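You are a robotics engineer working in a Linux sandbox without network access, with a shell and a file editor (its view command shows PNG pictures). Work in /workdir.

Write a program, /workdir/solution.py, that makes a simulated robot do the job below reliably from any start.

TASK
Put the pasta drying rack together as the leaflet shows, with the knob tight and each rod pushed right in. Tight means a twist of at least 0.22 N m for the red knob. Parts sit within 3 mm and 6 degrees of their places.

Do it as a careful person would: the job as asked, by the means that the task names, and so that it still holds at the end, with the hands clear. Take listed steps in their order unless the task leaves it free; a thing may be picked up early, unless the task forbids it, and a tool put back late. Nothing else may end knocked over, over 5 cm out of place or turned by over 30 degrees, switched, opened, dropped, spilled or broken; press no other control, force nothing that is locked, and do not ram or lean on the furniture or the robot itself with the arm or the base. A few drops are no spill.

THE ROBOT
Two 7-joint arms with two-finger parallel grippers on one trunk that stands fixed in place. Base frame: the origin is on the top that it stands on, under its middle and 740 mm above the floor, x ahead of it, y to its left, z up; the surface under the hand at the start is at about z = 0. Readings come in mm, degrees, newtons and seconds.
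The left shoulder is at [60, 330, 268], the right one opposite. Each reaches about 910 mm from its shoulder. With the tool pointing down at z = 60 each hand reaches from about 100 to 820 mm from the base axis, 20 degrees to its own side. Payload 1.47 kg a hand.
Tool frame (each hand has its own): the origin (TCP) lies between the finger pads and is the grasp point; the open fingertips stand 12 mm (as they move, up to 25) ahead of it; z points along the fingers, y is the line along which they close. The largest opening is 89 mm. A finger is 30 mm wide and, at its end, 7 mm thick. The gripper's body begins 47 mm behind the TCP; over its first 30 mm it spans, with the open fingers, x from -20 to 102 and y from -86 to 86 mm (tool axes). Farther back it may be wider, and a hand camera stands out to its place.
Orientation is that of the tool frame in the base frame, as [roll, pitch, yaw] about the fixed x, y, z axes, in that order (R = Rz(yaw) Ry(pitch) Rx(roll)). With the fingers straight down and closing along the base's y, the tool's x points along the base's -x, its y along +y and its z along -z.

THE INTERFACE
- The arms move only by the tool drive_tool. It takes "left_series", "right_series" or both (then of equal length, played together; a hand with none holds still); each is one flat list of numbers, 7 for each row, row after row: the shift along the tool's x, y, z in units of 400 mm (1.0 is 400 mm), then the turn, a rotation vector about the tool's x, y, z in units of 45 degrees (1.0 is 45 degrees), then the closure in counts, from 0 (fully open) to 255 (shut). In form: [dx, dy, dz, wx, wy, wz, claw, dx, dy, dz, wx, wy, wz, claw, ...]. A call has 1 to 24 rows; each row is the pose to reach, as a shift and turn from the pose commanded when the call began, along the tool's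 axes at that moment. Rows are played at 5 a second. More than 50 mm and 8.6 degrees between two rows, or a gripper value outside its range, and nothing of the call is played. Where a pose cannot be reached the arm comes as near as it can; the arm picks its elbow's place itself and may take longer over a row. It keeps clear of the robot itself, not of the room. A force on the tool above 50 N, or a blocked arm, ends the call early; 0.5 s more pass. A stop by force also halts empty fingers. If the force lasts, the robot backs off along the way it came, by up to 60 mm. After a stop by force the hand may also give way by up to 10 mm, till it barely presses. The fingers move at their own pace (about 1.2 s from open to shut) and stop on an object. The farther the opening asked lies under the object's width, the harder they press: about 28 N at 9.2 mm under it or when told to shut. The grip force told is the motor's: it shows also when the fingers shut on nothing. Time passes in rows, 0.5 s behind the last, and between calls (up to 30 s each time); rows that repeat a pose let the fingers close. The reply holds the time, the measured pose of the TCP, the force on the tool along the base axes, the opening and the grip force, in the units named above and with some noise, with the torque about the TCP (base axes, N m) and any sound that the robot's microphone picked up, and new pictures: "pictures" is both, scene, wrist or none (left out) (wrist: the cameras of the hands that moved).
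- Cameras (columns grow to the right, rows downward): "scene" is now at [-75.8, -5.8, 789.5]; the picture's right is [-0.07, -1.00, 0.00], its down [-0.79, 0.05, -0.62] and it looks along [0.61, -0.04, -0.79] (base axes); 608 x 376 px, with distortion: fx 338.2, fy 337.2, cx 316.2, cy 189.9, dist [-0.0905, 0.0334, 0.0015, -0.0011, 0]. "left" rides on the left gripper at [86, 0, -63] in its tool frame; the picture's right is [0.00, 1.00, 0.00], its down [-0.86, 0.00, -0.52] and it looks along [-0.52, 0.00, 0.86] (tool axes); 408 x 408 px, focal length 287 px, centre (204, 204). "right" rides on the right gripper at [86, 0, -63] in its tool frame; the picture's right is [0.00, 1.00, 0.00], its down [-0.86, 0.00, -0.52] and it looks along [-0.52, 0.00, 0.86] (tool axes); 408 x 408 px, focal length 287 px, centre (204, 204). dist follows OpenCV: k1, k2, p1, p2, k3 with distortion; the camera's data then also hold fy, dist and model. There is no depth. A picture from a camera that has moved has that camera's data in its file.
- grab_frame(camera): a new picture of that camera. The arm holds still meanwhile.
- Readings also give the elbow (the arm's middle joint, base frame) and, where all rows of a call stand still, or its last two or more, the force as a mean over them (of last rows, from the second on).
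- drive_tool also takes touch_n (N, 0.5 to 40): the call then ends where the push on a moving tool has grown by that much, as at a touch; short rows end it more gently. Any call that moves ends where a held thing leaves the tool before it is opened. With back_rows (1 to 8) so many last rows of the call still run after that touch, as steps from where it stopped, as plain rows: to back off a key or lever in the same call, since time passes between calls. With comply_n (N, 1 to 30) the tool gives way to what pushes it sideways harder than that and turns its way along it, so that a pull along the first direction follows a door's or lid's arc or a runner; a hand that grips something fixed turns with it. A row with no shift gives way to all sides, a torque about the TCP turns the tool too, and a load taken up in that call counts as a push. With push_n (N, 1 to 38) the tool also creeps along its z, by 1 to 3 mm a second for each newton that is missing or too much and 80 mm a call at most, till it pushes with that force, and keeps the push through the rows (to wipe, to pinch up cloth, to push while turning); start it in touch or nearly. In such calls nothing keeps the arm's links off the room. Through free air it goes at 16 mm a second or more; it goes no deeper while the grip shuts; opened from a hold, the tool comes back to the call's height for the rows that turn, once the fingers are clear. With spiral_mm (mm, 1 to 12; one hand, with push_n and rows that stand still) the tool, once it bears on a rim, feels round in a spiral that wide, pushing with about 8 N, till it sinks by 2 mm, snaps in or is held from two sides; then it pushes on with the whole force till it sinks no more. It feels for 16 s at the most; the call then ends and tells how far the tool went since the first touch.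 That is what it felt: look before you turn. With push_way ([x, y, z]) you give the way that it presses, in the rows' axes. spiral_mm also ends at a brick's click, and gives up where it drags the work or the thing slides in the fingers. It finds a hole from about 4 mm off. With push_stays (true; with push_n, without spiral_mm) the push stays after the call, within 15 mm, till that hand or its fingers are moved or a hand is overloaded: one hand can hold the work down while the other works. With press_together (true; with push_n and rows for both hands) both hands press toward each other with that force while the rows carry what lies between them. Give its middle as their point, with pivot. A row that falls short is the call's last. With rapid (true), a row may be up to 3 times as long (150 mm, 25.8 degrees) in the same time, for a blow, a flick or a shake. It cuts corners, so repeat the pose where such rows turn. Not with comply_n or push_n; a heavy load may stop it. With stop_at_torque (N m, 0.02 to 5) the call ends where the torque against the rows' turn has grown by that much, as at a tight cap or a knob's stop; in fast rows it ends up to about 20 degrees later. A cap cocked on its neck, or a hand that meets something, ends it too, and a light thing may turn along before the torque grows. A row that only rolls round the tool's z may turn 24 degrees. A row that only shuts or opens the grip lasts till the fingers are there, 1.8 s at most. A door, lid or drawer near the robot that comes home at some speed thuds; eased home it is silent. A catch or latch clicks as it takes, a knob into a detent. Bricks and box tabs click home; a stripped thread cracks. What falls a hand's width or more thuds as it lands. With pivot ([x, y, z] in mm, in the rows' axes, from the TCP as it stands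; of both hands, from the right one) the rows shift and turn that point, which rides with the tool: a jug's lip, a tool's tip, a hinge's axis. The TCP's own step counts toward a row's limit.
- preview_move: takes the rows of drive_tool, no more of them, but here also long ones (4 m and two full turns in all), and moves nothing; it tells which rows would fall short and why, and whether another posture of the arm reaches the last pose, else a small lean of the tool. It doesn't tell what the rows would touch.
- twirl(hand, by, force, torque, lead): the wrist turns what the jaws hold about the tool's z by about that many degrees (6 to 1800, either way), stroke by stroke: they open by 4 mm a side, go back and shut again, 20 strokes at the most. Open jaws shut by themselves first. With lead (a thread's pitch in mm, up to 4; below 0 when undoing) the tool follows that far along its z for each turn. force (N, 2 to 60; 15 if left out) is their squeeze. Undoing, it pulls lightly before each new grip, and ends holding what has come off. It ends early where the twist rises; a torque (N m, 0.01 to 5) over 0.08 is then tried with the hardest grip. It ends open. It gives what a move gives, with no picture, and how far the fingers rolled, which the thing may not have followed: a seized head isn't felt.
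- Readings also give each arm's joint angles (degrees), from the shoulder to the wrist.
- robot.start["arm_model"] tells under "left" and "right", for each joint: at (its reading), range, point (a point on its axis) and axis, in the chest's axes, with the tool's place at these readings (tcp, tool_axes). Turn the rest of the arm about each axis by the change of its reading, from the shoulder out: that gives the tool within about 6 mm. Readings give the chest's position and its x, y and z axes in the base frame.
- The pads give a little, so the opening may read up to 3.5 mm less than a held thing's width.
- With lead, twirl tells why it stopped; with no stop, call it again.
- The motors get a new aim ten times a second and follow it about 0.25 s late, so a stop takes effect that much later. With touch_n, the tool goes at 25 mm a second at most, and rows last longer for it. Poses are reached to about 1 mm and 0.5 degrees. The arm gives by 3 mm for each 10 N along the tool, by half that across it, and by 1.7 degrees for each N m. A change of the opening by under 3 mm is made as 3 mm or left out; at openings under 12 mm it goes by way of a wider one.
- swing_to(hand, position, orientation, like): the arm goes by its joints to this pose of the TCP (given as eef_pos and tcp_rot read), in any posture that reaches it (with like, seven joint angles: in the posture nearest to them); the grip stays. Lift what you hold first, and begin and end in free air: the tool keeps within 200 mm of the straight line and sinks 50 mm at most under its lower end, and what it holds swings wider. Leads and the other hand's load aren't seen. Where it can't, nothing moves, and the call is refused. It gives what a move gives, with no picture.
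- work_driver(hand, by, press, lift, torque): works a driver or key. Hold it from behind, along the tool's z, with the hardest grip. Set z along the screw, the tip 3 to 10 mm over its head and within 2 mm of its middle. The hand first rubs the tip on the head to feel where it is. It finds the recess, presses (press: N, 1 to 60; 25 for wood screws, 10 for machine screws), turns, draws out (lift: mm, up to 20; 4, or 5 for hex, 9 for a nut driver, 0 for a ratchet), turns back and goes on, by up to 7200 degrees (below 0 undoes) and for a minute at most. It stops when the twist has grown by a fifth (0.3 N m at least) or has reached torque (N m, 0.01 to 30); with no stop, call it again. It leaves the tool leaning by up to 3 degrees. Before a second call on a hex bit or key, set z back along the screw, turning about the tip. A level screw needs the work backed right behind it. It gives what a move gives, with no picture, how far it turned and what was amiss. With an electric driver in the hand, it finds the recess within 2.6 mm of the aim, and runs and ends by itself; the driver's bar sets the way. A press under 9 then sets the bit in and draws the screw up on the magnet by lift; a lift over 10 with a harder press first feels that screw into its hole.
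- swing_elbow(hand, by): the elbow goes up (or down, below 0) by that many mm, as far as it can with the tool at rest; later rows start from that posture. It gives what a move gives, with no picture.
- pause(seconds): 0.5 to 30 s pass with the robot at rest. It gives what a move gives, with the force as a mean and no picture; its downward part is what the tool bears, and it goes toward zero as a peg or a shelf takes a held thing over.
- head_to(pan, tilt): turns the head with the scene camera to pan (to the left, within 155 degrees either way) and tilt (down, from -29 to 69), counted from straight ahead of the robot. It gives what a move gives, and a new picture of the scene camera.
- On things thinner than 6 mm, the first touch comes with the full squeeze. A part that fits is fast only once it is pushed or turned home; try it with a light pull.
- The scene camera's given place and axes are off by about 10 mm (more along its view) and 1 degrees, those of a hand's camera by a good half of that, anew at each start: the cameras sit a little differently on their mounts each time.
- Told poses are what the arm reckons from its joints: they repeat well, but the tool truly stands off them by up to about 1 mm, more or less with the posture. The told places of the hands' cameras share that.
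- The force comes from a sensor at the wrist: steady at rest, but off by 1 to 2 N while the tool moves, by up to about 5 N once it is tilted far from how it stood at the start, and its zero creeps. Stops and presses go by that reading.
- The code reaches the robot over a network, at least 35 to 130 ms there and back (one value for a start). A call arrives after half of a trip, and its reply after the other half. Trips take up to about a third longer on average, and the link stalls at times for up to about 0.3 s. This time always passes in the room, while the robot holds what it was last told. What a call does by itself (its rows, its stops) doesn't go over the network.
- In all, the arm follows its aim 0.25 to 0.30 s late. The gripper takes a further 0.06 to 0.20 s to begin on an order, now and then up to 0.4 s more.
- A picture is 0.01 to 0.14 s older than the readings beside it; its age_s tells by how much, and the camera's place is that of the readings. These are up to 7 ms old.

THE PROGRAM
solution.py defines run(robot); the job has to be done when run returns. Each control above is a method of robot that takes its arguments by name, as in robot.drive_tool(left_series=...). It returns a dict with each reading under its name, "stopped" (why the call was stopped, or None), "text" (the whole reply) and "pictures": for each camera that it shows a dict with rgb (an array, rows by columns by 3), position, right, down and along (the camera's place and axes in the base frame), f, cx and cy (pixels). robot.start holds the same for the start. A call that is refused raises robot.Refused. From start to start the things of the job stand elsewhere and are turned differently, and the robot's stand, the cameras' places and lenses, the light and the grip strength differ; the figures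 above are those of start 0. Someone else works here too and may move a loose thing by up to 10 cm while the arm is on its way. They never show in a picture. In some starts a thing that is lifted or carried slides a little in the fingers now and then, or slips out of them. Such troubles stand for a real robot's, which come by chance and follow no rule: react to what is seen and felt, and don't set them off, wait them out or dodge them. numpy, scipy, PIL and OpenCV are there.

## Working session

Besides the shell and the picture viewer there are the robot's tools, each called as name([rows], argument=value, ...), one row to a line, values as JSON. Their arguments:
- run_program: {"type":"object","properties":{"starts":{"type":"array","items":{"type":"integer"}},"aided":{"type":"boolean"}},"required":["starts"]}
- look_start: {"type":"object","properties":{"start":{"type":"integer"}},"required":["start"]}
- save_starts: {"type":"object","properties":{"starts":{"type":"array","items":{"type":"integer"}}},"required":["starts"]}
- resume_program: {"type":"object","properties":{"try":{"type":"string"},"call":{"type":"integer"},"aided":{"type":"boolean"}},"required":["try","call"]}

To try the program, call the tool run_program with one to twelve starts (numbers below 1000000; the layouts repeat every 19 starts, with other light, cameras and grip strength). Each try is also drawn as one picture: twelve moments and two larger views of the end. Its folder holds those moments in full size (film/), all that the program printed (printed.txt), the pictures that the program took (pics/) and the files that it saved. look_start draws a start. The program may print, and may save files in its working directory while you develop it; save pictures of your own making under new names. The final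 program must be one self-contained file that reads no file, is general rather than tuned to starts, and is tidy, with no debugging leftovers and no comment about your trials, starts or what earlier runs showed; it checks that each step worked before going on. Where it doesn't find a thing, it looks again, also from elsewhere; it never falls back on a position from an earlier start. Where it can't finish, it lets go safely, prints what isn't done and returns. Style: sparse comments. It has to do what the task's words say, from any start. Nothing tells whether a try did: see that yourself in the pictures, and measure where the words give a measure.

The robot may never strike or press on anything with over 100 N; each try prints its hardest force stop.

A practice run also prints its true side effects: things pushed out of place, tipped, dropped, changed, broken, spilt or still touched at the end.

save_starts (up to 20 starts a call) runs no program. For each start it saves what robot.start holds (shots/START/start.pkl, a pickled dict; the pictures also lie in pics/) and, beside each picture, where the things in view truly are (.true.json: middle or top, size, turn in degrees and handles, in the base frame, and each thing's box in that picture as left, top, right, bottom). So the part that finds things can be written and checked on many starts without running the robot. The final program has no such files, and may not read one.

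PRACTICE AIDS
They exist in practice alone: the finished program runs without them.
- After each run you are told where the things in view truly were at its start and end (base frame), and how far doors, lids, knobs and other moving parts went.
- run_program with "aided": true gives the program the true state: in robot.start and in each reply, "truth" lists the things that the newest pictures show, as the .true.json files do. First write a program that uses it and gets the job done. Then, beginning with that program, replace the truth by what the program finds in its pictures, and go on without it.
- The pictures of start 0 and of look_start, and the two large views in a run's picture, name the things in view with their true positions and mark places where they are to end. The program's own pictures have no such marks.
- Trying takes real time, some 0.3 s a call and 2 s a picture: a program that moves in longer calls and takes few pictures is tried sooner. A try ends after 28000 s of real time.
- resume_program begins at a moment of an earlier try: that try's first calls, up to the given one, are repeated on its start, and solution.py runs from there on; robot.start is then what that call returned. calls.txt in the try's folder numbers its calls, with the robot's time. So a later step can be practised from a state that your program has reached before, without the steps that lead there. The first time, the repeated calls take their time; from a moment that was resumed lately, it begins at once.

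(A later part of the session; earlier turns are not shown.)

View /tmp/ev0.png

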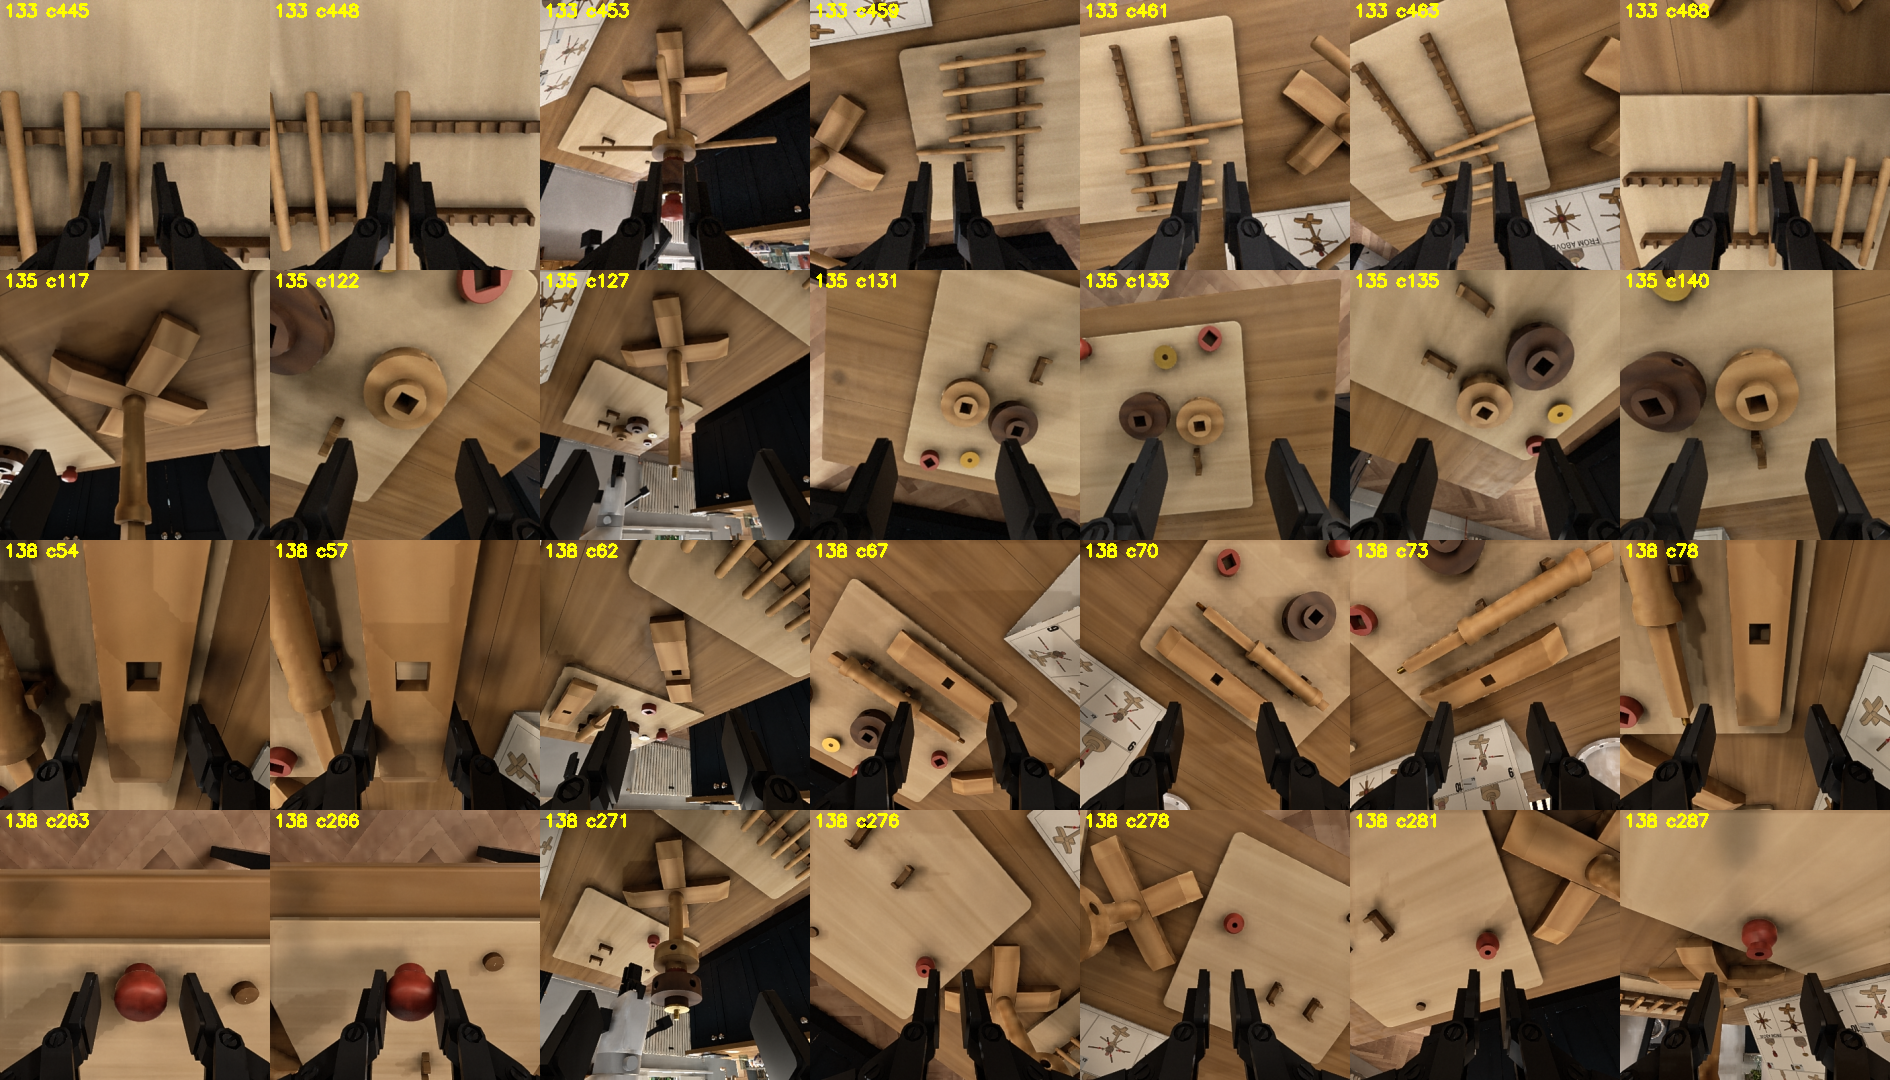

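View /tmp/ev1.png

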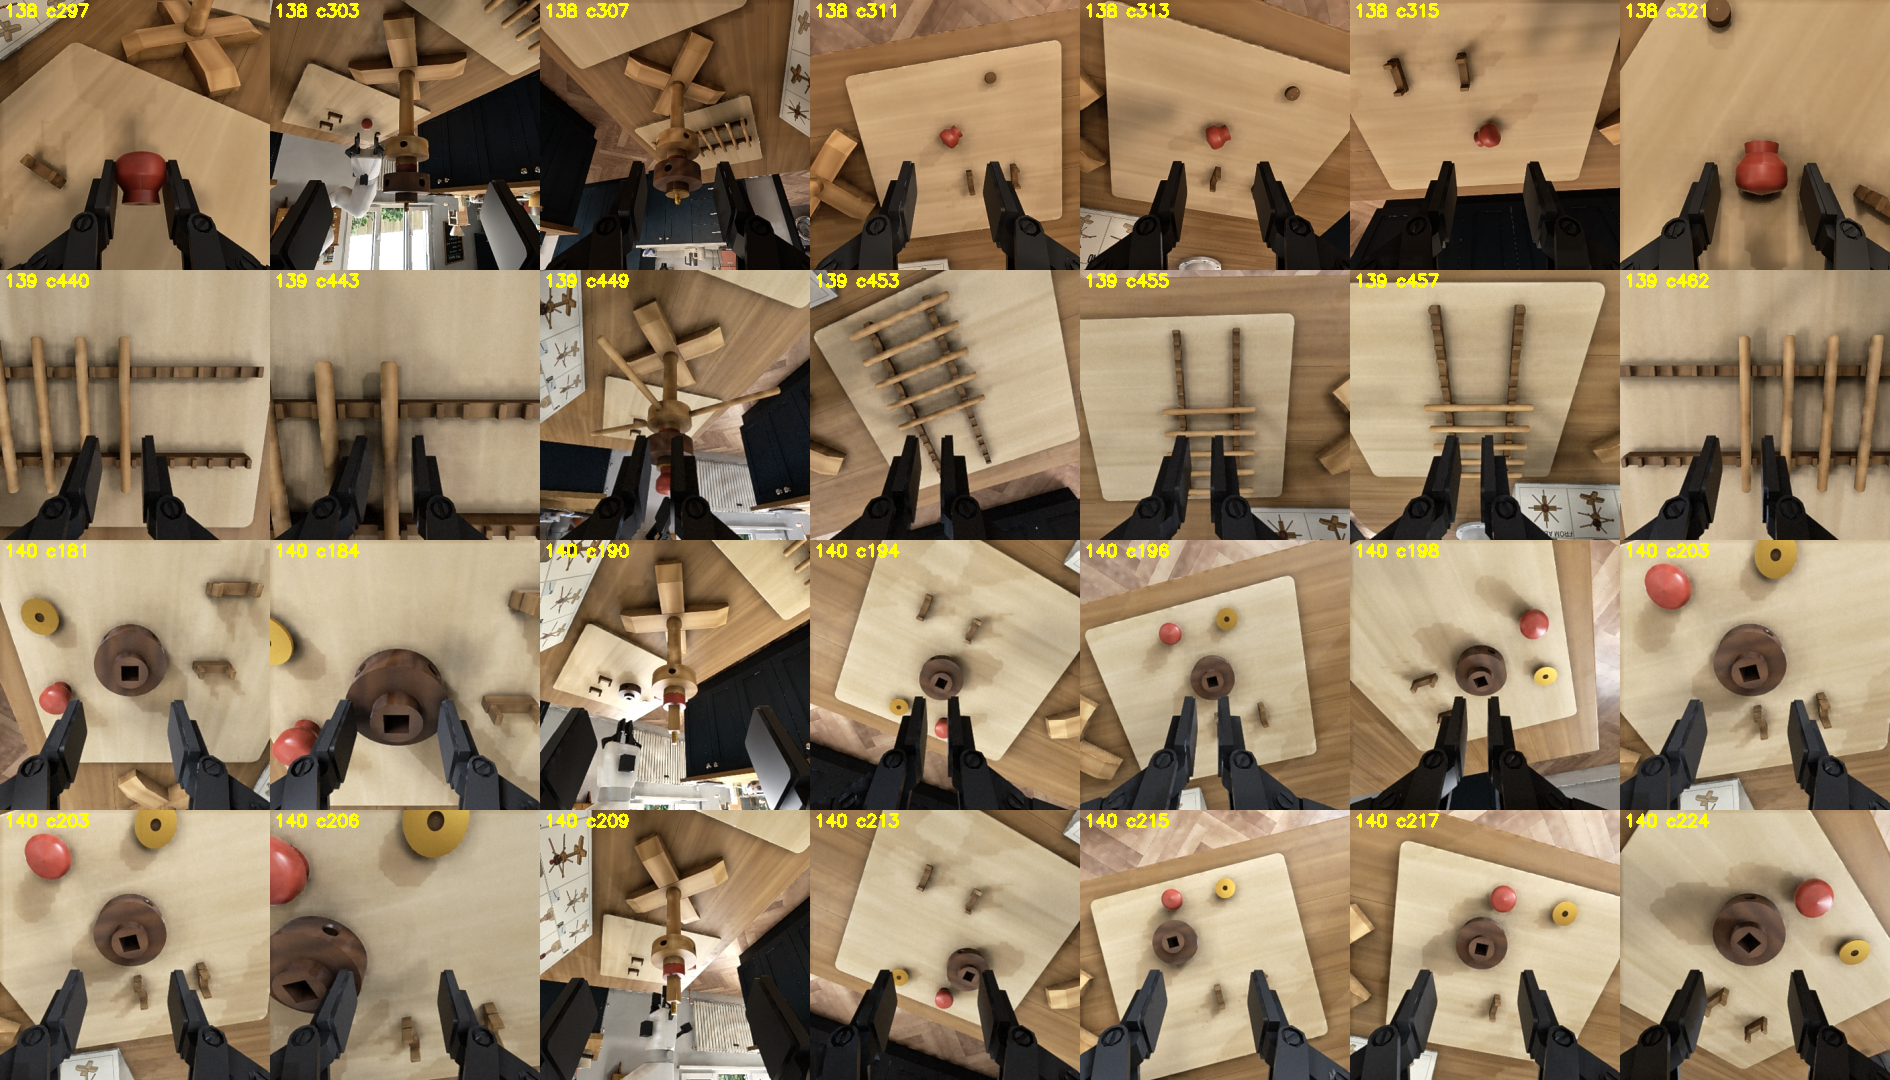

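View /tmp/ev2.png

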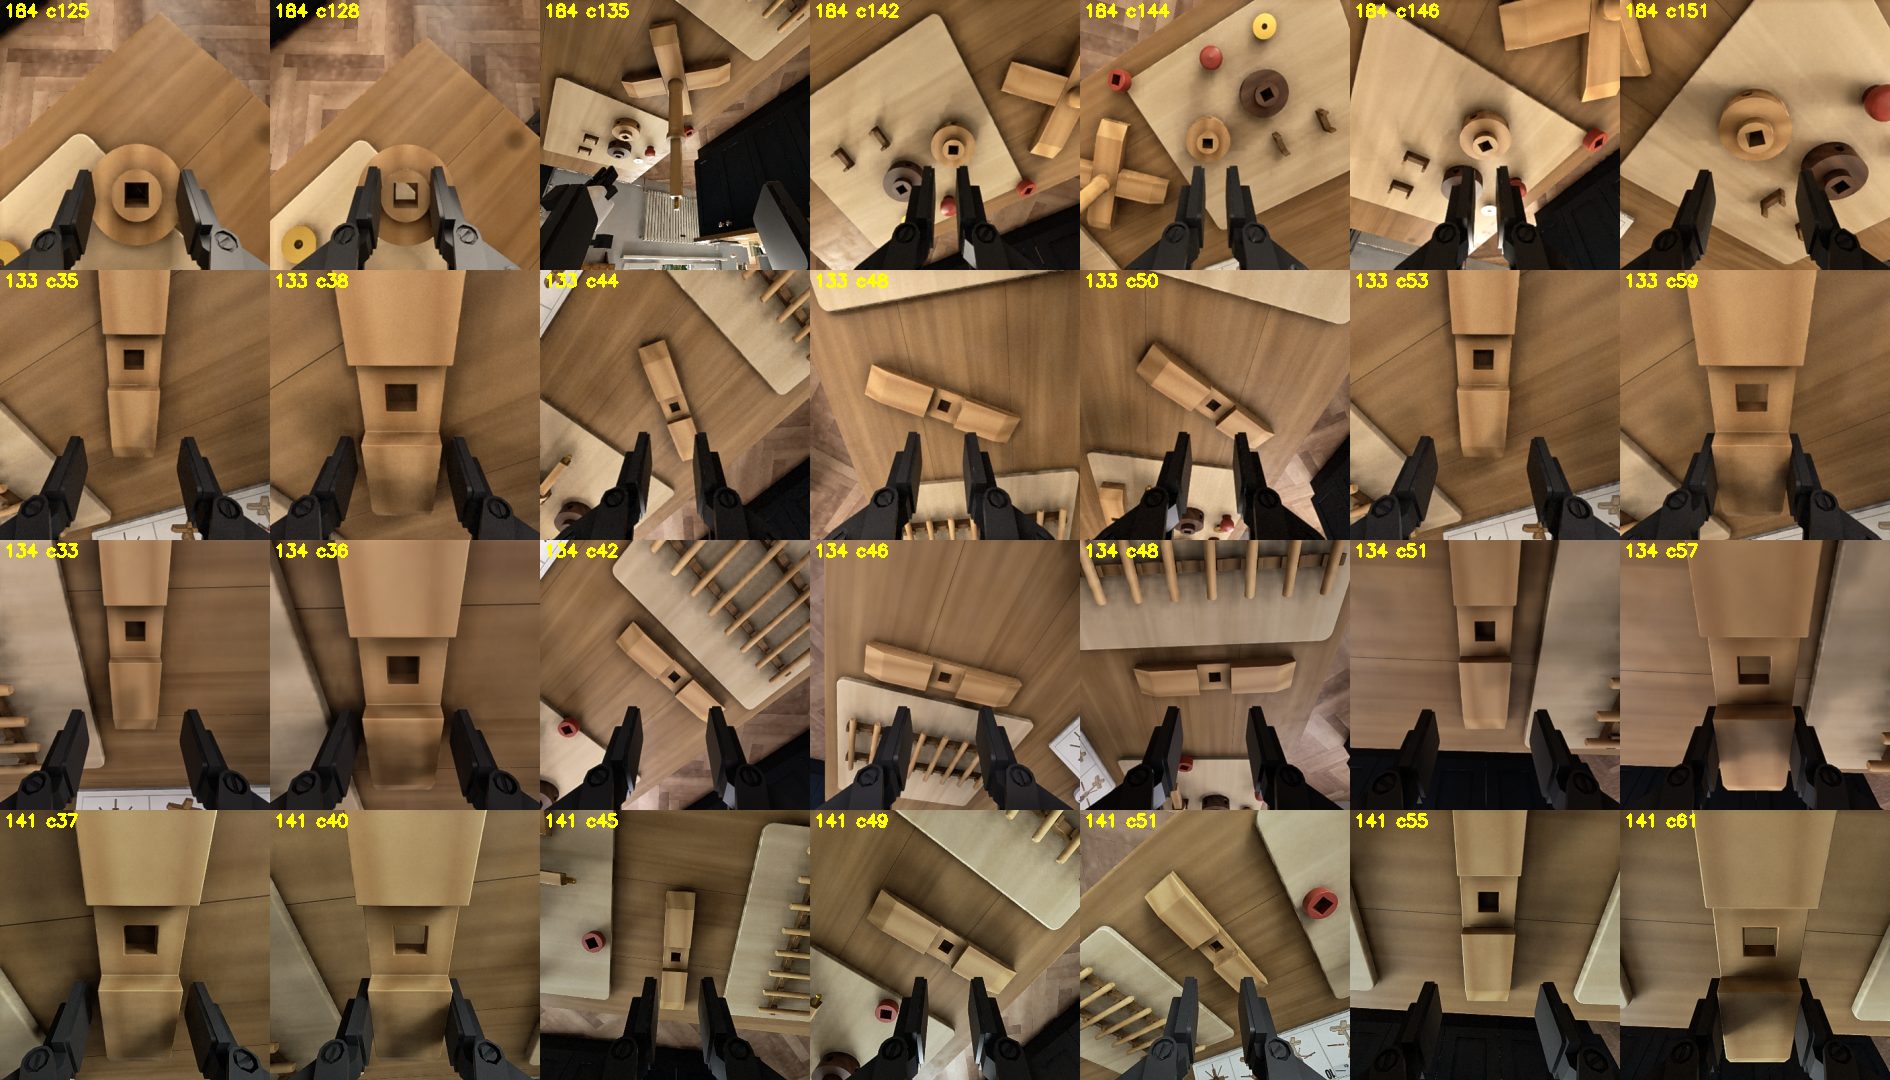

